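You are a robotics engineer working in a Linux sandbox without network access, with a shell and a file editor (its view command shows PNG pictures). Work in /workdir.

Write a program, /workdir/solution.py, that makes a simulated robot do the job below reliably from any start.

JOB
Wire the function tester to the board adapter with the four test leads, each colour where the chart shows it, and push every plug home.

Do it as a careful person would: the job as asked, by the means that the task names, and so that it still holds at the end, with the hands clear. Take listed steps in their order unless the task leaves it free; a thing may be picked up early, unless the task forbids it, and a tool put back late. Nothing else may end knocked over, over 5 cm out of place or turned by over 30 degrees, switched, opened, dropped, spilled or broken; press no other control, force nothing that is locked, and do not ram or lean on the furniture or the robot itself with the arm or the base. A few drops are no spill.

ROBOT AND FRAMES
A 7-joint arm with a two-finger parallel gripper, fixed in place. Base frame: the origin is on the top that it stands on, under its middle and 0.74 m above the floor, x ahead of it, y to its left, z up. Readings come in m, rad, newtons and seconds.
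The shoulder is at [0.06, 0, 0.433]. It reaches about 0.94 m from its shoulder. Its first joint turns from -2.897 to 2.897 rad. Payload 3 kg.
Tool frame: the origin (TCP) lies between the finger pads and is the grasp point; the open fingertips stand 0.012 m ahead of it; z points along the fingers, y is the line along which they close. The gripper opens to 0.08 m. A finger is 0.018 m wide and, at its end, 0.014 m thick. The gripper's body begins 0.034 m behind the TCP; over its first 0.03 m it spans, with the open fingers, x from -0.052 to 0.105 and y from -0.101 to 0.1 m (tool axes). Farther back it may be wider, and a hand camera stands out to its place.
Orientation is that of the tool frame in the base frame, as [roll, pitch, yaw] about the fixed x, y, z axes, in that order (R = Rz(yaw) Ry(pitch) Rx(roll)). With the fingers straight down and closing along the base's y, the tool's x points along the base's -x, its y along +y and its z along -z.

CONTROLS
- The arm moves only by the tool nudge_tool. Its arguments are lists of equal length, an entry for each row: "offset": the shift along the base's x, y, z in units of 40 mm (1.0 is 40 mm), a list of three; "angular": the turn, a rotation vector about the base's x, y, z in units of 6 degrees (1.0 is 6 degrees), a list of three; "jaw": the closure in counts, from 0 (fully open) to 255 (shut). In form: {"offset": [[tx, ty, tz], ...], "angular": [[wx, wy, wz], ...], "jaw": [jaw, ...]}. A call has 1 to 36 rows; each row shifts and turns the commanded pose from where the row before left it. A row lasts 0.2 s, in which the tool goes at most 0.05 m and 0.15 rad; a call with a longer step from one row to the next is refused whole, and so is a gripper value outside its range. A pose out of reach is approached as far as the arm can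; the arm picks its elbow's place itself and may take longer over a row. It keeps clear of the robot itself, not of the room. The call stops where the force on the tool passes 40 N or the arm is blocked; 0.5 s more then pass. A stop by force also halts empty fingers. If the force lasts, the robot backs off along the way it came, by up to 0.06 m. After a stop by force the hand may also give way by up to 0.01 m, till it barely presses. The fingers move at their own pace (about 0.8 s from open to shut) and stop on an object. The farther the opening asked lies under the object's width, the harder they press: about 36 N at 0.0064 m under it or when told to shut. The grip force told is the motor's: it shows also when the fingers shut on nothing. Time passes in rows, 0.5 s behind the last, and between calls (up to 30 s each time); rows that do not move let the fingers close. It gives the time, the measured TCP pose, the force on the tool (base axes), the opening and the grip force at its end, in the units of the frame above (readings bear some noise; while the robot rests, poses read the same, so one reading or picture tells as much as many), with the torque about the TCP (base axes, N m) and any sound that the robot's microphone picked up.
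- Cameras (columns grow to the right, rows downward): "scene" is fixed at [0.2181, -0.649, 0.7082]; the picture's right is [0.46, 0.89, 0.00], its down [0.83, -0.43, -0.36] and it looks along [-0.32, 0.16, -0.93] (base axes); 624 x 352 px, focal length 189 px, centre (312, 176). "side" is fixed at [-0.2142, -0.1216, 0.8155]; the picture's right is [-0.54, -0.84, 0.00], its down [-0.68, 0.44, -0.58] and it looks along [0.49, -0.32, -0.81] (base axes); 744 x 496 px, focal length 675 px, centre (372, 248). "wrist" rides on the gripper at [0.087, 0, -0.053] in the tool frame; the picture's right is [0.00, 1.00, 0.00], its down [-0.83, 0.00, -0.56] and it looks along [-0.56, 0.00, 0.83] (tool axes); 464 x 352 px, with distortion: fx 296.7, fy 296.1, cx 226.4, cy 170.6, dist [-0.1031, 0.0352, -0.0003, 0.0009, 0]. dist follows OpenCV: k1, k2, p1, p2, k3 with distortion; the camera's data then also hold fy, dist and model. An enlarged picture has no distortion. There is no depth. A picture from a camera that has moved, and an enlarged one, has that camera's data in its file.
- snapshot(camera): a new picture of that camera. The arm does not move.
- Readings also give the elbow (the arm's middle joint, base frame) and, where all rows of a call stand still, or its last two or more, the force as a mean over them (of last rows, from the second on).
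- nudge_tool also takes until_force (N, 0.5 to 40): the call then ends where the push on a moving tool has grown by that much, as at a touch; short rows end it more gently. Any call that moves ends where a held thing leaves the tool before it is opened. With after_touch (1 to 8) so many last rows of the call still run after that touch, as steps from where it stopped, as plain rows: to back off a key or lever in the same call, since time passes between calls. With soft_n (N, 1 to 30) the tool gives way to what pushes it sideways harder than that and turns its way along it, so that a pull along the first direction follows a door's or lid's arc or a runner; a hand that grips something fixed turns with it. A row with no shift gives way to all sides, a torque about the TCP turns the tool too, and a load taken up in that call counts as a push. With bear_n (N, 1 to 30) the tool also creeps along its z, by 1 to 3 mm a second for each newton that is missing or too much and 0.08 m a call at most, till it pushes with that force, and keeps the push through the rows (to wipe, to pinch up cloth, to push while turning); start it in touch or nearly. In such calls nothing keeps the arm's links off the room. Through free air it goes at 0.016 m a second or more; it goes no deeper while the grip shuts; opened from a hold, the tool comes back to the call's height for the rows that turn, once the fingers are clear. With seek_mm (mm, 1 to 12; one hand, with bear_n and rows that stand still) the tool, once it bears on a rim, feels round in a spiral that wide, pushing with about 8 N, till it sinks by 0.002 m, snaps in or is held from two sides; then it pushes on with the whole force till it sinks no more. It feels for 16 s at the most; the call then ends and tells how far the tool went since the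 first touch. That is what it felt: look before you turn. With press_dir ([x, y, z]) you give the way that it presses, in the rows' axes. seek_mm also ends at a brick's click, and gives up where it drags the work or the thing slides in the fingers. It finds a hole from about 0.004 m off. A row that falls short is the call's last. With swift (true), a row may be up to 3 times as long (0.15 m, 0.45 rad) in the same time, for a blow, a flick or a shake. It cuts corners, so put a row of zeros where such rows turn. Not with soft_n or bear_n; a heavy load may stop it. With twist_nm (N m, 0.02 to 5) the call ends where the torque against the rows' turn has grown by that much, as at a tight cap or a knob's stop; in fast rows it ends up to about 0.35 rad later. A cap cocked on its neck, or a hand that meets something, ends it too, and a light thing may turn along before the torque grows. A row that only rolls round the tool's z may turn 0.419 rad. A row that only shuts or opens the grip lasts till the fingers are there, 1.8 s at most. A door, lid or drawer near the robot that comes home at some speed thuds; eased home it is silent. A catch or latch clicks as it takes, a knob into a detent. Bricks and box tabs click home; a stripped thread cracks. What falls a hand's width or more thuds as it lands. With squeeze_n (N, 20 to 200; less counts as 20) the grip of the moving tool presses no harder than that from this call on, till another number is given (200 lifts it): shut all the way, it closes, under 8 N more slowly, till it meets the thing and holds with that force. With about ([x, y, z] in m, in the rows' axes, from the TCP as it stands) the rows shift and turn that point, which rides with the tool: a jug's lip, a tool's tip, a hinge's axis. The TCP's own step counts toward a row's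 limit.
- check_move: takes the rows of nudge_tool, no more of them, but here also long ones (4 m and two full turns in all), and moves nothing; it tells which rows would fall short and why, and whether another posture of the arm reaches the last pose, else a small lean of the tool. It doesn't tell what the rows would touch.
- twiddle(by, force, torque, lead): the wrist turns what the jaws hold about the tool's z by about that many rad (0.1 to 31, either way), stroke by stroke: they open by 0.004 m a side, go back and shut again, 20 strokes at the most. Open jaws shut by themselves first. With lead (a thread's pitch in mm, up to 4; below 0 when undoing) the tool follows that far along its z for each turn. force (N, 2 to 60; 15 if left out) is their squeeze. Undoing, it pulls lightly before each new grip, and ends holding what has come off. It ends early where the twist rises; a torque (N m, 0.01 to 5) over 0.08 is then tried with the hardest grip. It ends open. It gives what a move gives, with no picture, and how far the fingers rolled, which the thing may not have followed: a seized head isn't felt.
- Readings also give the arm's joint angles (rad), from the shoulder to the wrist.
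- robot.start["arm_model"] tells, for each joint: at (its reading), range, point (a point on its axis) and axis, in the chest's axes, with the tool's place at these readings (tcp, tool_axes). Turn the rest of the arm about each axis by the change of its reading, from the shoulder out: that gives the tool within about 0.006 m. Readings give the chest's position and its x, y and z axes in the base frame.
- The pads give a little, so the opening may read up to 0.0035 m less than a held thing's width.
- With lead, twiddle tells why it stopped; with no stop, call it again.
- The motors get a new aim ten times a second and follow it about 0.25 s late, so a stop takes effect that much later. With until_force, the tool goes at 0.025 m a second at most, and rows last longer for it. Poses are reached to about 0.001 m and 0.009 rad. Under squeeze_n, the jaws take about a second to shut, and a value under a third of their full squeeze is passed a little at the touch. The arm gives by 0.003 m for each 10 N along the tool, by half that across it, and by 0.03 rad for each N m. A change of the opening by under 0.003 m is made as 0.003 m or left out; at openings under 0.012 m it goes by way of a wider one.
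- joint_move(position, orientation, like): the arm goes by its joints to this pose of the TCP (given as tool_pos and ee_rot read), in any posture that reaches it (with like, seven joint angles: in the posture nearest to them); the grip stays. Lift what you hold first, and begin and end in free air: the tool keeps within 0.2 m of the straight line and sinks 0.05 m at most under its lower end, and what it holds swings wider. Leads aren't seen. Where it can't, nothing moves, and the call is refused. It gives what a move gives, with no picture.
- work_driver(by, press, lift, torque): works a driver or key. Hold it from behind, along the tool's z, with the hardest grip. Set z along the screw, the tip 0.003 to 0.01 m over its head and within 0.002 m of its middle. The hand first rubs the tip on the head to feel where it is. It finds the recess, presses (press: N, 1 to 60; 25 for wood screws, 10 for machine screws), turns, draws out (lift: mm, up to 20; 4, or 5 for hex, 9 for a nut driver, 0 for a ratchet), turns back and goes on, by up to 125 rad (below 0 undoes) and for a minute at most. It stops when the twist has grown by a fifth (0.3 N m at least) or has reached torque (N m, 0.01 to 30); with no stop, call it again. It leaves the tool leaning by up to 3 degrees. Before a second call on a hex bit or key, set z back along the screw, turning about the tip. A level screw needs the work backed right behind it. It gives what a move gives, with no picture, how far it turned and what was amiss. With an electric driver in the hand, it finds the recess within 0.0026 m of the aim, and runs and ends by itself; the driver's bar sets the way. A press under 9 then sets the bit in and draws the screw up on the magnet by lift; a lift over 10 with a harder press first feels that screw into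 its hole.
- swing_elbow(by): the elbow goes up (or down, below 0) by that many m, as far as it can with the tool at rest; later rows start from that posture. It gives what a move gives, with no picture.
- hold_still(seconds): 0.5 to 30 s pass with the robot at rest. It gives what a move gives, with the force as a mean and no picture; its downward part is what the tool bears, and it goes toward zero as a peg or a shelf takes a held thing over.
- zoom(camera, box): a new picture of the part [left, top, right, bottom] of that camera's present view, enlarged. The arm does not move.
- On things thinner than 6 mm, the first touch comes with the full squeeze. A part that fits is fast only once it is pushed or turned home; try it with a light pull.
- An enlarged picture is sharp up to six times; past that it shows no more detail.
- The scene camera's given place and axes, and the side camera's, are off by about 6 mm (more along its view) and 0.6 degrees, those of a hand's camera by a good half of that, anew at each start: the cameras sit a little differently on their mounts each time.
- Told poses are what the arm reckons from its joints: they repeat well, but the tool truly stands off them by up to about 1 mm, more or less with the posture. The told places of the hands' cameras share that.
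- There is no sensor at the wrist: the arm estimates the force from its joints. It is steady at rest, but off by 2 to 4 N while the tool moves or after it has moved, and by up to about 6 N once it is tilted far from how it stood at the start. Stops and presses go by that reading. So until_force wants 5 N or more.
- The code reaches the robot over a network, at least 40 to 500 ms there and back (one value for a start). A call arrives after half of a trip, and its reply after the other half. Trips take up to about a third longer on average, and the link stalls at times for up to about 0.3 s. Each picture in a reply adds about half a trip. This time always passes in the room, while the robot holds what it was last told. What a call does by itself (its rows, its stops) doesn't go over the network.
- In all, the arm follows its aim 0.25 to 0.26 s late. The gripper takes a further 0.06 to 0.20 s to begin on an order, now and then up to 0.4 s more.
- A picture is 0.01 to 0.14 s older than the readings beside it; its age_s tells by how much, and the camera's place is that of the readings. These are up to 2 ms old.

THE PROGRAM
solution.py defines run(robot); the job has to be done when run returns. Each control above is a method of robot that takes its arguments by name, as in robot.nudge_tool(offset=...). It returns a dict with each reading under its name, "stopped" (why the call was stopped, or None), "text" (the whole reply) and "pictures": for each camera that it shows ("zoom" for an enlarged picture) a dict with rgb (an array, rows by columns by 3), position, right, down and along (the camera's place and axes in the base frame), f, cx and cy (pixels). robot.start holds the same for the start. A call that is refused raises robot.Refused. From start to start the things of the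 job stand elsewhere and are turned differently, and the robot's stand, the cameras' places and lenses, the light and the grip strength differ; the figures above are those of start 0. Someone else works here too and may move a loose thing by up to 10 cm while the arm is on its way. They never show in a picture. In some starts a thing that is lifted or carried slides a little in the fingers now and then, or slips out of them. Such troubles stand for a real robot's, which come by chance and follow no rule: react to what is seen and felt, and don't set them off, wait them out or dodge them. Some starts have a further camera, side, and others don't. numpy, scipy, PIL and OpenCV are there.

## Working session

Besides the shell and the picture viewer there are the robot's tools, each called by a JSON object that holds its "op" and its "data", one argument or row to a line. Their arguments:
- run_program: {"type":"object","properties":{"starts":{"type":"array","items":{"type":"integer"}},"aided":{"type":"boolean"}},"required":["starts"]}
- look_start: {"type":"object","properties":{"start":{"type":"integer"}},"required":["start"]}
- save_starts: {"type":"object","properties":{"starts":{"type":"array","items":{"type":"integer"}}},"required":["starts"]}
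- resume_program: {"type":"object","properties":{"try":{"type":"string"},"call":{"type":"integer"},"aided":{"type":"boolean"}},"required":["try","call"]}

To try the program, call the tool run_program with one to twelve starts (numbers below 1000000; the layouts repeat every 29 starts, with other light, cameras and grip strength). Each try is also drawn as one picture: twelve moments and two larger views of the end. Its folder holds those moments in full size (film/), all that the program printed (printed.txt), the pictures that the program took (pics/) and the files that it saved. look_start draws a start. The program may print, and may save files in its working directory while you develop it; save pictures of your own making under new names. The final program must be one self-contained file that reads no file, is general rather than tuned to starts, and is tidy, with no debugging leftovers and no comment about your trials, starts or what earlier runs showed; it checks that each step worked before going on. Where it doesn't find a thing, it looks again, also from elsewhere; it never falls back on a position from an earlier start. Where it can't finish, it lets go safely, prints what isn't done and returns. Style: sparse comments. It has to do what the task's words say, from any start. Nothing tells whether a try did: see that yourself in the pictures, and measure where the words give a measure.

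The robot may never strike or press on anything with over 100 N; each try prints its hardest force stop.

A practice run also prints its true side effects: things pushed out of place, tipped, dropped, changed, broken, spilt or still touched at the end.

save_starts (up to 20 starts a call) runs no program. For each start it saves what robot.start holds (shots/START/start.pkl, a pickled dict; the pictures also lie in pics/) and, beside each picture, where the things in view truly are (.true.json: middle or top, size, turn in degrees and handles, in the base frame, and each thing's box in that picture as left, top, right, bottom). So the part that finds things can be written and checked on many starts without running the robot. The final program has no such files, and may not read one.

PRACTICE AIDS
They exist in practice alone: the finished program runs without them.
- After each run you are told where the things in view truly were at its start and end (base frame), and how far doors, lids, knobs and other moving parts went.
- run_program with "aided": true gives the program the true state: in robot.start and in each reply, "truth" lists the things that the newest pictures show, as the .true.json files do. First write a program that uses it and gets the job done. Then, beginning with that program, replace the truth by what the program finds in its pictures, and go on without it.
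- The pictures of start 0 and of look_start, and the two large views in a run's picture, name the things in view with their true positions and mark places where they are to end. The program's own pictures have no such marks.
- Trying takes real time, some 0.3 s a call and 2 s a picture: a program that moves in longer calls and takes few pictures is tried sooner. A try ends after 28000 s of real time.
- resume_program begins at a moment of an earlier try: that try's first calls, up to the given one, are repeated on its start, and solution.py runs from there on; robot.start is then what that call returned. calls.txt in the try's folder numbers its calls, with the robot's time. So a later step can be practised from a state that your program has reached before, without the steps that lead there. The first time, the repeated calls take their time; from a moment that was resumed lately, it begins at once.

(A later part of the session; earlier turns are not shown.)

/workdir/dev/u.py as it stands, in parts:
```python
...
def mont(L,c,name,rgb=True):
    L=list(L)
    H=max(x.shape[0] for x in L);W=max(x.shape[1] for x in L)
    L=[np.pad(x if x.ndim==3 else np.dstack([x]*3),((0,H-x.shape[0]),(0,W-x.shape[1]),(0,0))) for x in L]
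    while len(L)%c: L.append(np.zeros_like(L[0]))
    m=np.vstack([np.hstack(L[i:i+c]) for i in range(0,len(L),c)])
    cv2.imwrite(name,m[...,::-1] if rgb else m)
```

```bash
cd /workdir && ls && ls dev runs && wc -l dev/*.py && cat dev/p1_base.py dev/p2_arm.py
```

```text
dev
pics
runs
shots
solution.py
start0
v
dev:
e1.py
e2.py
exp_head.py
kin.py
p1_base.py
p2_arm.py
p3_view.py
p5_job.py
pcb.py
sock.py
t1.py
u.py

runs:
002_start1
004_start0
005_start0
005_start2
005_start8
006_start0
007_start0
008_start27
009_start0
009_start17
009_start6
    8 dev/e1.py
   19 dev/e2.py
   27 dev/exp_head.py
   47 dev/kin.py
   80 dev/p1_base.py
  196 dev/p2_arm.py
  125 dev/p3_view.py
  106 dev/p5_job.py
   22 dev/pcb.py
   66 dev/sock.py
   19 dev/t1.py
   27 dev/u.py
  742 total
"""Wires the function tester to the board adapter with four test leads, as the chart shows."""
from collections import namedtuple
from itertools import combinations, product

import cv2
import numpy as np
from scipy.ndimage import map_coordinates
from scipy.optimize import least_squares
from scipy.spatial.transform import Rotation

UP = np.array([0.0, 0.0, 1.0])
COLOURS = ("red", "yellow", "blue", "black")
SOCKET_NAMES = ("24V", "0V", "PE", "SIG", "MES", "A", "B", "C", "D", "E")

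# Sizes of the things, in m. A plug's frame has its origin at the pin's tip and x along the pin.
SOCKET_PITCH, SOCKET_HEIGHT, BOX_SPACING = 0.04, 0.036, 0.27
PIN, BODY_END, BOOT_END, PLUG_HALF = 0.014, 0.048, 0.059, 0.0065
LEAD_LENGTH = 0.48

Pose = namedtuple("Pose", "p R")
Block = namedtuple("Block", "centre half axes radius", defaults=(np.eye(3), 0.0))


class GiveUp(Exception):
    pass


def unit(v):
    return v / np.linalg.norm(v, axis=-1, keepdims=True)


def flat(v):
    return unit(v * [1, 1, 0])


def turn(axis, angle):
    return Rotation.from_rotvec(np.multiply.outer(angle, axis)).as_matrix()


def bearing(angle):
    return np.stack([np.cos(angle), np.sin(angle), np.zeros_like(angle)], -1)


def angle_of(v):
    return np.arctan2(v[..., 1], v[..., 0])


def wrap(angle):
    return (angle + np.pi) % (2 * np.pi) - np.pi


def level(heading):
    return np.stack([heading, np.cross(UP, heading), UP], 1)


def hand_axes(heading, tilt):
    """Fingers down and tilted towards the heading, with the camera trailing."""
    return level(heading) @ turn([0, 1, 0], np.pi - tilt)


def shifted(pose, by):
    return Pose(pose.p + by, pose.R)


def distance_to(block, points):
    d = np.abs((points - block.centre) @ block.axes) - block.half
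    return np.linalg.norm(np.maximum(d, 0), axis=-1) + np.minimum(d.max(-1), 0) - block.radius


def corners(block):
    signs = np.array(list(product((-1, 1), repeat=3)))
    return block.centre + (signs * np.add(block.half, block.radius)) @ block.axes.T


def finger_blocks(pose, gap):
    parts = ((0.007, 0.002, (0.009, 0.007, 0.010)), (0.016, -0.021, (0.011, 0.010, 0.013)))
    return [Block(pose.p + pose.R @ [0, side * (gap / 2 + y), z], half, pose.R)
            for side in (-1, 1) for y, z, half in parts]


# ---------------------------------------------------------------- arm

STAND = [
    Block((-0.025, 0.035, 0.085), (0.175, 0.165, 0.015)),
    Block((0.015, 0.0, 0.135), (0.085, 0.06, 0.01), radius=0.035),
    Block((0.06, 0.0, 0.25), (0.0, 0.0, 0.2), radius=0.068),
    Block((0.0, 0.0, 0.0), (0.02, 0.02, 0.0), radius=0.085),
]

# Spheres (x, y, z, radius) that fill the hand, in the tool frame.
HAND = np.array(
    [(side * x, y * span, z, r) for side in (-1, 1) for y in np.linspace(-1, 1, 9)
     for x, span, z, r in ((0.010, 0.091, -0.044, 0.010), (0.015, 0.086, -0.088, 0.016))]
    + [(-0.045, y, z, 0.009) for y in (-0.01, 0.01) for z in (-0.051, -0.072)]
    + [(x, -0.065, -0.125, 0.023) for x in (-0.018, 0.018)]
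    + [(0.093, 0, -0.063, 0.02), (0.055, 0, -0.082, 0.01), (0, 0.08, -0.112, 0.022),
       (0, 0, -0.14, 0.048), (0, 0, -0.2, 0.052), (0, 0, -0.25, 0.05)])


class Arm:
    """Kinematics, clearance and motion."""

    def __init__(self, robot):
        self.robot = robot
        model, chest = robot.start["arm_model"], np.array(robot.start["chest position"])
        self.zero = np.array(model["at"])
        self.low, self.high = np.array(model["range"]).T
        self.pivots, self.axes = np.array(model["point"]) + chest, unit(np.array(model["axis"]))
        self.tool = Pose(np.array(model["tcp"]) + chest,
                         Rotation.from_matrix(np.array(model["tool_axes"]).T).as_matrix())
        self.rng = np.random.default_rng(0)
        self.obstacles = list(STAND)
        self.jaw = 0
        self.note(robot.start)

    def note(self, reply, aim=None):
        self.reply = reply
        self.pose = Pose(np.array(reply["tool_pos"]), Rotation.from_euler("xyz", reply["ee_rot"]).as_matrix())
        self.q, self.gap = np.array(reply["joint angles"]), reply["finger_gap"]
        arrived = aim is not None and not reply["stopped"] and self.near(aim, 0.004, 0.03)
        self.aim = aim if arrived else self.pose
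        return arrived

    def near(self, pose, metres, radians):
        return (np.linalg.norm(pose.p - self.pose.p) < metres
                and Rotation.from_matrix(pose.R @ self.pose.R.T).magnitude() < radians)

    def forward(self, q):
        q = np.atleast_2d(q) - self.zero
        R, t, pivots, axes = np.tile(np.eye(3), (len(q), 1, 1)), np.zeros((len(q), 3)), [], []
        for pivot, axis, angle in zip(self.pivots, self.axes, q.T):
            pivots.append(R @ pivot + t)
            axes.append(R @ axis)
            R = R @ turn(axis, angle)
            t = pivots[-1] - R @ pivot
        return Pose(R @ self.tool.p + t, R @ self.tool.R), np.stack(pivots, 1), np.stack(axes, 1)

    def inverse(self, pose, seeds):
        q, solved = np.atleast_2d(seeds), [np.empty((0, 7))]
        for _ in range(30):
            tool, pivots, axes = self.forward(q)
            twist = Rotation.from_matrix(pose.R @ tool.R.transpose(0, 2, 1)).as_rotvec()
            error = np.c_[pose.p - tool.p, 0.3 * twist]
            J = np.concatenate([np.cross(axes, tool.p[:, None] - pivots), 0.3 * axes], 2)
            step = (J @ np.linalg.solve(J.transpose(0, 2, 1) @ J + 1e-4 * np.eye(6), error[..., None]))[..., 0]
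            done = np.abs(error).max(1) < 2e-4
            solved.append(q[done])
            q = np.clip(q + step / np.maximum(1, 2 * np.abs(step).max(1, keepdims=True)), self.low, self.high)[~done]
            if not len(q):
                break
        return np.concatenate(solved)

    def room_for(self, centres, radii, extra=()):
        gaps = [centres[..., 2]] + [distance_to(block, centres) for block in (*self.obstacles, *extra)]
        return (np.min(gaps, 0) - radii).min(-1)

    def hand_room(self, pose, extra=()):
        centres = pose.p[..., None, :] + HAND[:, :3] @ np.swapaxes(pose.R, -1, -2)
        return self.room_for(centres, HAND[:, 3], extra)

    def link_room(self, pivots, axes):
        elbow, wrist, forearm = pivots[:, 3], pivots[:, 4], axes[:, 4]
        centres = np.stack([wrist + d * axes[:, 5] for d in (-0.05, 0.05)]
                           + [wrist - d * forearm for d in (0.1, 0.2, 0.3)]
                           + [elbow + d * axes[:, 3] for d in (-0.05, 0.05)], 1)
        shoulder = np.stack([pivots[:, 1] + d * axes[:, 1] for d in (-0.06, 0.06)], 1)
        to_shoulder = np.linalg.norm(centres[:, :, None] - shoulder[:, None], axis=-1).min((1, 2)) - 0.125
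        return np.minimum(self.room_for(centres, 0.062), to_shoulder)

    def postures(self, pose, seeds):
        """Clear postures that reach the pose, and how awkward each is."""
        seeds = seeds[self.rng.integers(len(seeds), size=120)] + self.rng.normal(0, 0.3, (120, 7))
        q = self.inverse(pose, np.r_[self.q[None], seeds, self.rng.uniform(self.low, self.high, (80, 7))])
        if not len(q):
            return q, np.empty(0)
        _, pivots, axes = self.forward(q)
        room, slack = self.link_room(pivots, axes), np.minimum(q - self.low, self.high - q).min(1)
        cost = (np.maximum(0, 1 - room / 0.05) ** 2 * 2 + np.maximum(0, 1 - slack / 0.4) ** 2 * 2
                + 4 * (pivots[:, 3, 2].max() - pivots[:, 3, 2]) + 0.4 * np.maximum(0, np.abs(q[:, 4]) - 1.3) ** 2
                + 0.3 * np.maximum(0, np.abs(q[:, 2]) - 1.0) ** 2)
        usable = (room > 0.005) & (slack > 0.05)
        return q[usable], cost[usable]

    def route(self, poses, holding=False):
        """The easiest unbroken chain of postures through the poses, and its cost."""
        last, total, layers = self.q[None], np.zeros(1), []
        for pose in poses:
            q, cost = self.postures(pose, last)
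            if not len(q):
                return None, np.inf
            step = np.linalg.norm(q[:, None] - last, axis=2)
            edges = total + (np.where(step < 1.3, step ** 2, np.inf) if layers or holding else 0.15 * step)
            keep = np.isfinite(edges.min(1))
            if not keep.any():
                return None, np.inf
            layers.append((q[keep], edges.argmin(1)[keep]))
            last, total = q[keep], (edges.min(1) + cost)[keep]
        chain, index = [], total.argmin()
        for q, previous in layers[::-1]:
            chain.insert(0, q[index])
            index = previous[index]
        return chain, total.min()

    def clear_between(self, a, b, stray=0.15):
        steps = np.linspace(0, 1, 8 + int(10 * np.abs(b - a).max()))[:, None]
        tool, pivots, axes = self.forward(a + steps * (b - a))
        tips = self.room_for(tool.p[:, None] + tool.R[:, :, 1][:, None] * [[-0.5], [0.5]] * self.gap, 0.025)
        for room, wanted in ((self.hand_room(tool), 0.025), (self.link_room(pivots, axes), 0.025), (tips, 0.04)):
            if room.min() < min(wanted, room[0], room[-1]) - 0.004:
                return False
        line = tool.p[0] + steps * (tool.p[-1] - tool.p[0])
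        return np.linalg.norm(tool.p - line, axis=1).max() < stray

    def to_posture(self, q):
        tool = self.forward(q)[0]
        pose = Pose(tool.p[0], tool.R[0])
        try:
            reply = self.robot.joint_move(position=pose.p.tolist(), like=q.tolist(),
                                          orientation=Rotation.from_matrix(pose.R).as_euler("xyz").tolist())
        except self.robot.Refused:
            return False
        return self.note(reply, pose)

    def raised(self, q, by):
        tool = self.forward(q)[0]
        outwards = flat(tool.p[0] - self.pivots[0])
        return list(self.inverse(Pose(tool.p[0] + by * (UP + 0.4 * outwards), tool.R[0]), q))

    def reach(self, goal):
        """Takes the empty hand to a posture, by a higher way where the direct one is not clear."""
        ways = [[]]
        for by in (0.06, 0.13, 0.22):
            first, second = self.raised(self.q, by), self.raised(goal, by)
            ways += [first, second, first + second]
            if first and second:
                ways += [first + [via] + second for via in self.raised((first[0] + second[0]) / 2, by)]
        for way in ways:
            chain = [self.q, *way, goal]
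            if all(self.clear_between(a, b) for a, b in zip(chain, chain[1:])):
                return all(self.to_posture(q) for q in chain[1:])
        return False

    def travel(self, options):
        """Goes to the first of these poses that is easily reached, else to the least awkward."""
        awkward = []
        for pose in options:
            if self.hand_room(pose) < 0.015:
                continue
            chain, cost = self.route([pose])
            if cost < 1.5 and self.reach(chain[0]):
                return True
            if chain:
                awkward.append((cost, chain[0]))
        return any(self.reach(q) for _, q in sorted(awkward, key=lambda item: item[0])[:4])

    def rows(self, pose, step):
        shift, twist = pose.p - self.aim.p, Rotation.from_matrix(pose.R @ self.aim.R.T).as_rotvec()
        count = int(np.clip(np.ceil(max(np.linalg.norm(shift) / step, np.linalg.norm(twist) / 0.08)), 1, 36))
        return dict(offset=[(shift / count / 0.04).tolist()] * count, jaw=[self.jaw] * count,
                    angular=[(twist / count / np.radians(6)).tolist()] * count)

    def can_slide(self, pose):
        return "fall short" not in self.robot.check_move(**self.rows(pose, 0.02))["text"]

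    def slide(self, pose, step=0.015, **guards):
        """A straight move of the tool."""
        return self.note(self.robot.nudge_tool(**self.rows(pose, step), **guards), pose)

    def set_gap(self, gap):
        self.jaw = int(round(255 * (1 - gap / 0.08)))
        self.note(self.robot.nudge_tool(offset=[[0, 0, 0]], angular=[[0, 0, 0]], jaw=[self.jaw]), self.aim)

    def settle(self):
        self.note(self.robot.hold_still(seconds=0.5), self.aim)
```

```bash
cd /workdir && cat dev/p3_view.py dev/p5_job.py dev/e2.py dev/u.py
```

```text
# ---------------------------------------------------------------- pictures

class View:
    """A picture and its camera; `fix` corrects the camera's place and turn, in its own axes."""

    def __init__(self, picture, fix=np.zeros(6)):
        self.picture, self.rgb = picture, picture["rgb"]
        told = np.stack([picture["right"], picture["down"], picture["along"]], 1)
        self.eye = picture["position"] + told @ fix[:3]
        self.axes = told @ Rotation.from_rotvec(fix[3:]).as_matrix()
        self.f, self.centre = picture["f"], np.array([picture["cx"], picture["cy"]]) - 0.5

    def project(self, points):
        local = (points - self.eye) @ self.axes
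        return self.centre + self.f * local[..., :2] / np.maximum(local[..., 2:], 0.01)

    def onto(self, pixels, point, normal=UP):
        """Where the pixels' rays meet a plane."""
        rays = ((pixels - self.centre) / self.f) @ self.axes[:, :2].T + self.axes[:, 2]
        return self.eye + rays * ((point - self.eye) @ normal / (rays @ normal))[..., None]

    def metres_per_pixel(self, points):
        return (points - self.eye) @ self.axes[:, 2] / self.f

    def warp(self, image, points):
        pixels = self.project(points).astype(np.float32)
        return cv2.remap(image, pixels[..., 0], pixels[..., 1], cv2.INTER_LINEAR)

    def cover(self, solids):
        """Mask of the pixels that these convex sets of points cover."""
        mask = np.zeros(self.rgb.shape[:2], np.uint8)
        for points in solids:
            cv2.fillConvexPoly(mask, cv2.convexHull(np.round(self.project(points)).astype(np.int32)), 1)
        return mask


def sample(image, pixels):
    return map_coordinates(image, [pixels[..., 1], pixels[..., 0]], order=1, mode="nearest")


def disc(size):
    size = int(size) // 2 * 2 + 1
    return cv2.getStructuringElement(cv2.MORPH_ELLIPSE, (size, size))


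def find_boards(view):
    """Green patches as large as the circuit board on the adapter: (misfit, centre, long axis)."""
    hue, saturation, value = cv2.split(cv2.cvtColor(cv2.GaussianBlur(view.rgb, (0, 0), 0.8), cv2.COLOR_RGB2HSV))
    green = ((hue > 62) & (hue < 90) & (saturation > 110) & (value > 35)).astype(np.uint8)
    count, labels = cv2.connectedComponents(cv2.morphologyEx(green, cv2.MORPH_CLOSE, disc(5)))
    boards = []
    for label in range(1, count):
        pixels = np.argwhere(labels == label)[:, ::-1]
        if len(pixels) < 40:
            continue
        points = view.onto(pixels, 0.08 * UP)
        centre, (length, width), angle = cv2.minAreaRect(points[:, :2].astype(np.float32))
        if length < width:
            length, width, angle = width, length, angle + 90
        misfit = abs(length - 0.124) + abs(width - 0.084)
        if misfit < 0.08 and np.hypot(*centre) < 1.0 and view.metres_per_pixel(points).min() > 0:
            boards.append((misfit, np.array([*centre, 0.08]), bearing(np.radians(angle))))
    return boards


def round_patches(view, light):
    red = cv2.GaussianBlur(view.rgb[..., 0], (0, 0), 0.6)
    found = []
    for threshold in (25, 35, 50, 70, 95, 125, 160):
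        mask = (red > threshold) == light
        for outline in cv2.findContours(mask.astype(np.uint8), cv2.RETR_LIST, cv2.CHAIN_APPROX_NONE)[0]:
            if 16 < len(outline) < 400:
                centre, (short, long), _ = cv2.fitEllipse(outline)
                if 0.93 < cv2.contourArea(outline) / (np.pi * short * long / 4 + 1e-9) < 1.05:
                    point = view.onto(np.array(centre), SOCKET_HEIGHT * UP)
                    if 0.014 < (long + 1) * view.metres_per_pixel(point) < 0.025:
                        found.append(point)
    return np.reshape(found, (-1, 3))


def disc_centre(view, point, inward, light):
    """Fits a circle to the rim of the printed disc round a socket; gives its centre's pixel."""
    along, angles = np.cross(inward, UP), np.linspace(0, 2 * np.pi, 48, endpoint=False)
    spokes, radii = np.outer(np.cos(angles), along) + np.outer(np.sin(angles), UP), np.arange(0.006, 0.012, 1e-4)
    design, red = np.c_[np.cos(angles), np.sin(angles), np.ones(48)], view.rgb[..., 0].astype(float)
    for _ in range(3):
        profile = sample(red, view.project(point + radii[:, None] * spokes[:, None]))
        edge = np.maximum(0, np.gradient(profile, axis=1) * (-1 if light else 1)) ** 2 + 1e-9
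        rim = edge @ radii / edge.sum(1)
        a, b, _ = least_squares(lambda x: design @ x - rim, [0, 0, 0.009], loss="cauchy", f_scale=2e-4).x
        point = point + a * along + b * UP
    return view.project(point)


def find_sockets(view, middle, inward, light):
    """Pixels of a box's five sockets, from left to right, or None."""
    along, points = np.cross(inward, UP), round_patches(view, light)
    points = points[np.linalg.norm(points - middle, axis=1) < 0.15]
    best, row = 0.004, None
    for a, b in product(points, repeat=2):
        if abs((b - a) @ along - 4 * SOCKET_PITCH) < 0.012:
            apart = np.linalg.norm(np.linspace(a, b, 5)[:, None] - points, axis=2)
            misfit = apart.min(1).max() + 0.1 * abs(np.linalg.norm(b - a) - 4 * SOCKET_PITCH)
            if misfit < best:
                best, row = misfit, points[apart.argmin(1)]
    return None if row is None else np.array([disc_centre(view, point, inward, light) for point in row])


def socket_row(x, y, angle, height):
    return np.array([x, y, height]) + np.outer(np.arange(-2, 3) * SOCKET_PITCH, np.cross(bearing(angle), UP))


def adjust(sightings, rows):
    """Fits both socket rows and the hand camera's mounting error to all sightings."""
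    def residuals(x):
        errors = []
        for picture, box, pixels in sightings:
            view, points = View(picture, x[8:]), socket_row(*x[4 * box:4 * box + 4])
            errors.append((view.project(points) - pixels) * view.metres_per_pixel(points)[:, None] / 3e-4)
        return np.r_[np.ravel(errors), (x[[3, 7]] - SOCKET_HEIGHT) / 3e-4, x[8:11] / 0.005, x[11:] / 0.008]

    fit = least_squares(residuals, np.r_[np.ravel(rows), np.zeros(6)], x_scale=1e-3, loss="soft_l1")
    return fit.x[:8].reshape(2, 4), fit.x[8:], 3e-4 * np.median(np.abs(fit.fun))


# ---------------------------------------------------------------- the job

class Job:
    def __init__(self, robot):
        self.robot, self.arm = robot, Arm(robot)
        self.wrist = robot.start["pictures"]["wrist"]
        view, tool = View(self.wrist), self.arm.pose
        self.mount = Pose((view.eye - tool.p) @ tool.R, tool.R.T @ view.axes)
        self.fix = np.zeros(6)

    def picture(self, target, half_width):
        """An enlarged hand-camera picture of the space round a point."""
        self.arm.settle()
        tool = self.arm.pose
        local = ((target - tool.p) @ tool.R - self.mount.p) @ self.mount.R
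        size = np.array(self.wrist["rgb"].shape[1::-1])
        half = size / 2 * min(1, half_width * self.wrist["f"] / local[2] / (size[0] / 2))
        middle = np.clip([self.wrist["cx"], self.wrist["cy"]] + self.wrist["f"] * local[:2] / local[2],
                         half, size - half)
        box = np.round(np.r_[middle - half, middle + half]).astype(int).tolist()
        return View(self.robot.zoom(camera="wrist", box=box)["pictures"]["zoom"], self.fix)

    def viewpoint(self, target, distance, heading, slant, lean=0.0):
        """The tool's pose that shows the target above the fingers, seen aslant from behind the heading."""
        axes = turn(heading, lean) @ hand_axes(heading, slant - 0.46)
        sight = turn(heading, lean) @ (np.sin(slant) * heading - np.cos(slant) * UP)
        return Pose(target - distance * sight - axes @ self.mount.p, axes)

    def look(self, target, distance, heading, slant, half_width, swings=(0, 0.5, -0.5)):
        away = np.sign(np.cross(heading, UP) @ (target - self.arm.pivots[0]))
        options = [self.viewpoint(target, distance, turn(UP, swing) @ heading, slant + more, away * lean)
                   for lean, more in ((0, 0), (0.2, 0), (0.4, 0.1), (0.6, 0.2)) for swing in swings]
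        return self.picture(target, half_width) if self.arm.travel(options) else None

    def board_sightings(self):
        """Places where the circuit board may be: first from the start's pictures, then looking round."""
        pictures = self.robot.start["pictures"]
        for step in range(7):
            yield from sorted((board for picture in pictures.values() for board in find_boards(View(picture))),
                              key=lambda board: board[0])[:2]
            spot = np.array([*self.arm.pose.p[:2], 0.42])
            self.arm.travel([Pose(spot, hand_axes(bearing(step * np.pi / 3), 0))])
            self.arm.settle()
            pictures = {name: self.robot.snapshot(camera=name)["pictures"][name] for name in pictures}

    def find_boxes(self):
        for _, centre, _ in self.board_sightings():
            heading = flat(centre - self.arm.pose.p)
            view = self.look(centre, 0.45, heading, 0.1, 0.4, swings=(0, 0.8, -0.8, 1.6, -1.6, 2.4, -2.4))
            boards = find_boards(view) if view else []
            if not boards:
                continue
            _, centre, axis = min(boards, key=lambda board: board[0])

            def blueness(along):
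                spots = centre - 0.01 * UP - np.outer(np.linspace(0.18, 0.34, 30), along)
                red, _, blue = np.median(view.warp(view.rgb, spots[None])[0], axis=0)
                return (blue - red) / (blue + red + 20)

            along = max((axis, -axis), key=blueness)
            inward = np.cross(UP, along)
            adapter = centre * [1, 1, 0] - 0.04 * inward + SOCKET_HEIGHT * UP
            if self.measure_sockets([adapter - BOX_SPACING * along, adapter], inward):
                return
            self.arm.obstacles = list(STAND)
        raise GiveUp("the tester and the adapter were not found")

    def place_boxes(self, middles, inward):
        self.inward, self.along = inward, np.cross(inward, UP)
        self.origin = np.mean(middles, axis=0) * [1, 1, 0]
        axes = np.stack([self.along, inward, UP], 1)
        tester, adapter = (middle * [1, 1, 0] for middle in middles)
        self.boxes = [Block(tester + axes @ [0, 0.05, 0.035], (0.113, 0.05, 0.035), axes),
                      Block(adapter + axes @ [0, 0.05, 0.035], (0.108, 0.05, 0.035), axes),
                      Block(adapter + axes @ [0, 0.048, 0.078], (0.08, 0.04, 0.008), axes),
                      Block(adapter + axes @ [0, 0.065, 0.1], (0.05, 0.02, 0.02), axes)]
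        chart = Block(self.origin + axes @ [0, 0.25, 0.1], (0.28, 0.09, 0.16), turn(self.along, -0.33) @ axes)
        wall = Block(self.origin + axes @ [0, 0.46, 0.5], (1.5, 0.1, 1.0), axes)
        self.arm.obstacles = [*STAND, *self.boxes, chart, wall]

    def measure_sockets(self, middles, inward):
        self.place_boxes(middles, inward)
        sightings = []
        for box in (1, 0):
            seen = 0
            for distance, slant, swing, lean in ((0.3, 0.85, 0, 0), (0.26, 1.15, 0, 0), (0.25, 0.95, 0.5, 0),
                                                 (0.25, 0.95, -0.5, 0), (0.25, 0.9, 0, 0.35), (0.25, 0.9, 0, -0.35),
                                                 (0.33, 1.0, 0.25, 0), (0.33, 1.0, -0.25, 0)):
                pose = self.viewpoint(middles[box], distance, turn(UP, swing) @ inward, slant, lean)
                if seen >= 5 or not self.arm.travel([pose]):
                    continue
                view = self.picture(middles[box], 0.13)
                pixels = find_sockets(view, middles[box], inward, light=box == 0)
                if pixels is not None:
                    seen += 1
                    sightings.append((view.picture, box, pixels))
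                    points = view.onto(pixels, SOCKET_HEIGHT * UP)
                    middles[box], inward = points.mean(0), np.cross(UP, flat(points[-1] - points[0]))
            if seen < 2:
                return False
        rows, self.fix, misfit = adjust(sightings, [[*middle[:2], angle_of(inward), middle[2]] for middle in middles])
        self.sockets = np.concatenate([socket_row(*row) for row in rows])
        self.place_boxes([self.sockets[2], self.sockets[7]], np.cross(UP, flat(self.sockets[9] - self.sockets[0])))
        self.entries = np.repeat(bearing(rows[:, 2]), 5, axis=0)
        return misfit < 0.0008

import pickle,time
np.set_printoptions(precision=3,suppress=True,linewidth=200)
def run(robot):
    j=Job(robot);log=[];pic=j.picture
    def picture(*a):
        v=pic(*a);log.append((v.picture,j.arm.pose.p,j.arm.pose.R));return v
    j.picture=picture
    tp=j.arm.to_posture
    def to_posture(q):
        ok=tp(q)
        if not ok or np.abs(q-j.arm.q).max()>.15: print('JM',ok,q,j.arm.q,j.arm.reply['stopped'])
        return ok
    j.arm.to_posture=to_posture
    j.find_boxes();n0=len(log)
    print('t',j.arm.reply['time'],'pics',n0,'fix',j.fix*1000,'u',j.sockets[[0,9]]@j.along*1000,'n',j.sockets[[0,9]]@j.inward*1000,'z',j.sockets[[0,9],2]*1000,np.degrees(angle_of(j.entries[[0,9]])))
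    print(j.look(j.origin+.17*j.inward+.14*UP,.45,j.inward,1.0,.26) is not None)
    for u in(-.28,0,.28):
        print(j.look(j.origin+u*j.along-.16*j.inward,.4,j.inward,0,.24) is not None,j.arm.q)
    pickle.dump(dict(log=log,n0=n0,fix=j.fix,origin=j.origin,inward=j.inward,sockets=j.sockets),open('log.pkl','wb'))
import pickle, json, glob, numpy as np, cv2
def start(s): return pickle.load(open(f'/workdir/shots/{s}/start.pkl','rb'))
def loadpic(path):
    p=json.load(open(path.replace('.png','.json')))
    for k in('position','right','down','along'): p[k]=np.array(p[k])
    p['rgb']=cv2.imread(path)[...,::-1].copy()
    return p
def proj(p,X):
    d=np.asarray(X,float)-p['position']
    x,y,z=d@p['right'],d@p['down'],d@p['along']
    z=np.where(z>1e-3,z,np.nan);x=x/z;y=y/z
    if p.get('dist') is not None:
        k1,k2,p1,p2,k3=p['dist'];r=x*x+y*y;s=1+k1*r+k2*r*r+k3*r**3
        x,y=x*s+2*p1*x*y+p2*(r+2*x*x),y*s+p1*(r+2*y*y)+2*p2*x*y
    return np.stack([p['f']*x+p['cx'],p.get('fy',p['f'])*y+p['cy']],-1)
def rect(p,o,a,b,w,h,res):
    i,j=np.meshgrid(np.arange(w),np.arange(h))
    X=np.array(o)+res*(i[...,None]*np.array(a)+j[...,None]*np.array(b))
    uv=np.nan_to_num(proj(p,X),nan=-99).astype(np.float32)
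    return cv2.remap(p['rgb'],uv[...,0]-.5,uv[...,1]-.5,cv2.INTER_CUBIC)
def mont(L,c,name,rgb=True):
    L=list(L)
    H=max(x.shape[0] for x in L);W=max(x.shape[1] for x in L)
    L=[np.pad(x if x.ndim==3 else np.dstack([x]*3),((0,H-x.shape[0]),(0,W-x.shape[1]),(0,0))) for x in L]
    while len(L)%c: L.append(np.zeros_like(L[0]))
    m=np.vstack([np.hstack(L[i:i+c]) for i in range(0,len(L),c)])
    cv2.imwrite(name,m[...,::-1] if rgb else m)
```

```bash
cd /workdir && cat > dev/show1.py <<'EOF'
import sys,pickle;sys.path.insert(0,'/workdir/dev')
from u import *
L=[]
for r in sys.argv[1:]:
    d=pickle.load(open(f'/workdir/runs/{r}/log.pkl','rb'))
    for p,_,_ in d['log'][d['n0']:]:
        print(p['rgb'].shape,p['f'])
        L.append(cv2.resize(p['rgb'],(480,364),interpolation=cv2.INTER_AREA))
mont(L,4,'/workdir/v/m.png')
EOF
python dev/show1.py 009_start0 009_start6 009_start17
```

```text
(354, 464, 3) 373.9
(354, 464, 3) 360.8
(354, 464, 3) 358.7
(354, 464, 3) 360.7
(354, 464, 3) 375.0
(354, 464, 3) 359.8
(354, 464, 3) 360.8
(354, 464, 3) 360.8
(354, 464, 3) 375.0
(354, 464, 3) 360.8
(354, 464, 3) 359.8
(354, 464, 3) 360.7
```

View /workdir/v/m.png

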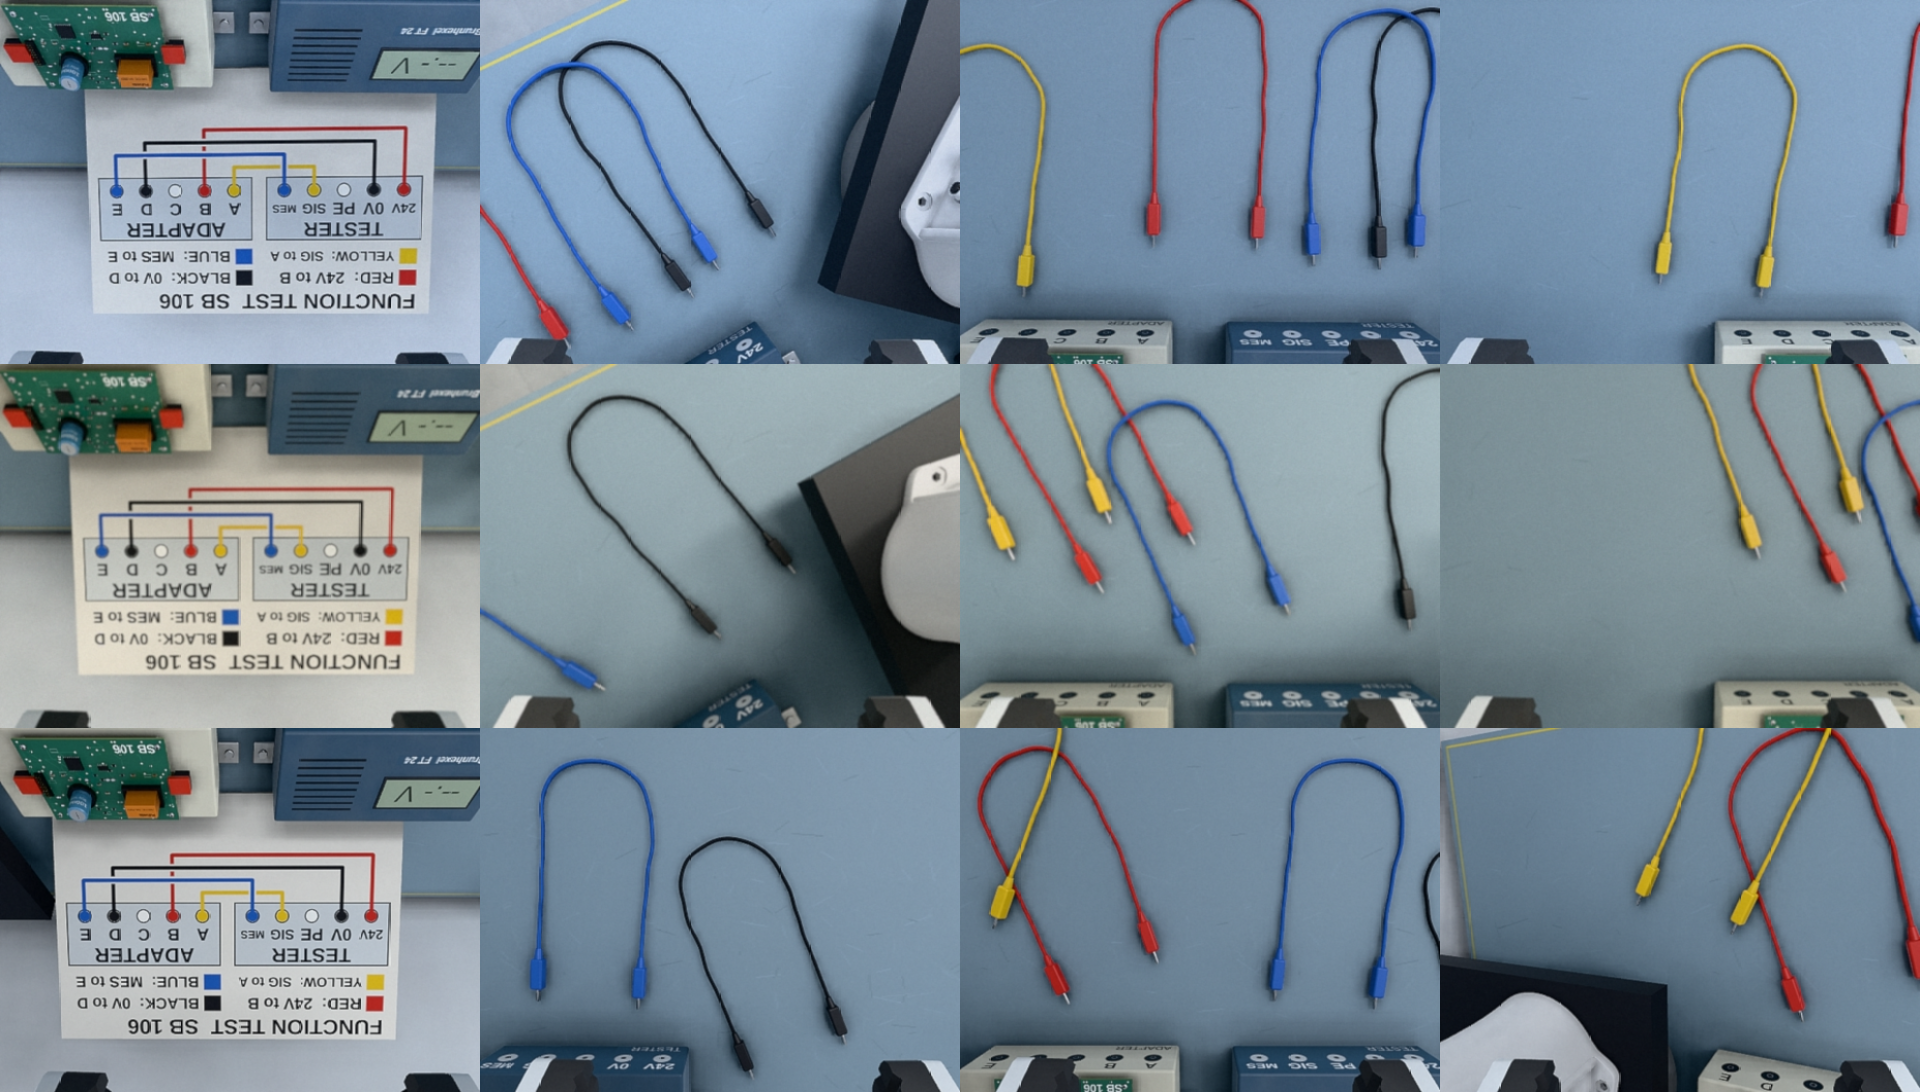

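```bash
cd /workdir && cat > /tmp/a.py <<'EOF'
import sys,pickle;sys.path.insert(0,'/workdir/dev')
from u import *
L=[]
for r in ('006_start0','007_start0'):
    d=pickle.load(open(f'/workdir/runs/{r}/log.pkl','rb'))
    for e in d:
        p=e[1]
        print(r,p['rgb'].shape,p['f'],e[0].get('tool_pos'))
        L.append(cv2.resize(p['rgb'],(400,304),interpolation=cv2.INTER_AREA))
print(len(L))
mont(L[:20],4,'/workdir/v/m.png')
print([t for t in d[-1][2] if 'red' in str(t).lower()])
EOF
python /tmp/a.py
```

```text
006_start0 (352, 464, 3) 296.7 [0.3325, -0.4445, 0.0956]
006_start0 (354, 464, 3) 849.1 [0.3325, -0.4445, 0.0956]
006_start0 (354, 464, 3) 827.1 [0.3316, -0.4444, 0.0153]
006_start0 (354, 464, 3) 827.1 [0.3315, -0.4443, 0.0154]
006_start0 (354, 464, 3) 827.1 [0.3322, -0.445, 0.0751]
006_start0 (354, 464, 3) 827.1 [0.4087, -0.4315, 0.0454]
006_start0 (354, 464, 3) 827.1 [0.4206, -0.4193, 0.0444]
006_start0 (496, 744, 3) 1116.0 [0.4206, -0.4193, 0.0444]
006_start0 (354, 464, 3) 827.1 [0.4326, -0.4072, 0.045]
006_start0 (352, 464, 3) 296.7 [0.4279, -0.4103, 0.1025]
006_start0 (354, 464, 3) 846.2 [0.4279, -0.4103, 0.1025]
006_start0 (496, 744, 3) 675.0 [0.4279, -0.4103, 0.1025]
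006_start0 (352, 464, 3) 296.7 [0.2556, -0.365, 0.0954]
006_start0 (354, 464, 3) 849.1 [0.2556, -0.365, 0.0954]
006_start0 (354, 464, 3) 827.1 [0.2559, -0.3641, 0.0162]
006_start0 (354, 464, 3) 827.1 [0.2558, -0.3641, 0.0162]
006_start0 (354, 464, 3) 827.1 [0.2565, -0.3642, 0.0748]
006_start0 (354, 464, 3) 827.1 [0.1914, -0.2146, 0.0456]
006_start0 (354, 464, 3) 827.1 [0.2039, -0.2026, 0.0452]
006_start0 (496, 744, 3) 1116.0 [0.2039, -0.2026, 0.0452]
006_start0 (354, 464, 3) 827.1 [0.2165, -0.19, 0.045]
006_start0 (352, 464, 3) 296.7 [0.2268, -0.2073, 0.1002]
006_start0 (354, 464, 3) 846.2 [0.2268, -0.2073, 0.1002]
006_start0 (496, 744, 3) 675.0 [0.2268, -0.2073, 0.1002]
007_start0 (352, 464, 3) 296.7 [0.3897, -0.4865, 0.0971]
007_start0 (354, 464, 3) 1024.9 [0.3897, -0.4865, 0.0971]
007_start0 (352, 464, 3) 296.7 [0.3398, -0.437, 0.0568]
007_start0 (354, 464, 3) 766.9 [0.3398, -0.437, 0.0568]
007_start0 (352, 464, 3) 296.7 [0.332, -0.4446, 0.0955]
007_start0 (354, 464, 3) 929.6 [0.332, -0.4446, 0.0955]
007_start0 (354, 464, 3) 1115.4 [0.3316, -0.4443, 0.0752]
007_start0 (354, 464, 3) 1115.4 [0.4129, -0.4284, 0.041]
007_start0 (354, 464, 3) 1115.4 [0.433, -0.4075, 0.0453]
007_start0 (352, 464, 3) 296.7 [0.4253, -0.415, 0.1045]
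007_start0 (354, 464, 3) 905.9 [0.4253, -0.415, 0.1045]
35
[{'name': 'red test lead', 'centre': [0.283, -0.493, 0.01], 'corners': [[0.21, -0.546, 0.002], [0.306, -0.557, 0.004], [0.422, -0.42, 0.037], [0.249, -0.379, 0.007]], 'top_z': 0.037}, {'name': 'red test plug', 'centre': [0.264, -0.356, 0.007], 'size': [0.013, 0.013, 0.059], 'yaw': -35.0, 'tilt': 90, 'foot_top_z': [0.0, 0.013]}, {'name': 'red test plug', 'centre': [0.442, -0.4, 0.036], 'size': [0.013, 0.013, 0.059], 'yaw': -45.0, 'tilt': 89, 'foot_top_z': [0.029, 0.043]}]
```

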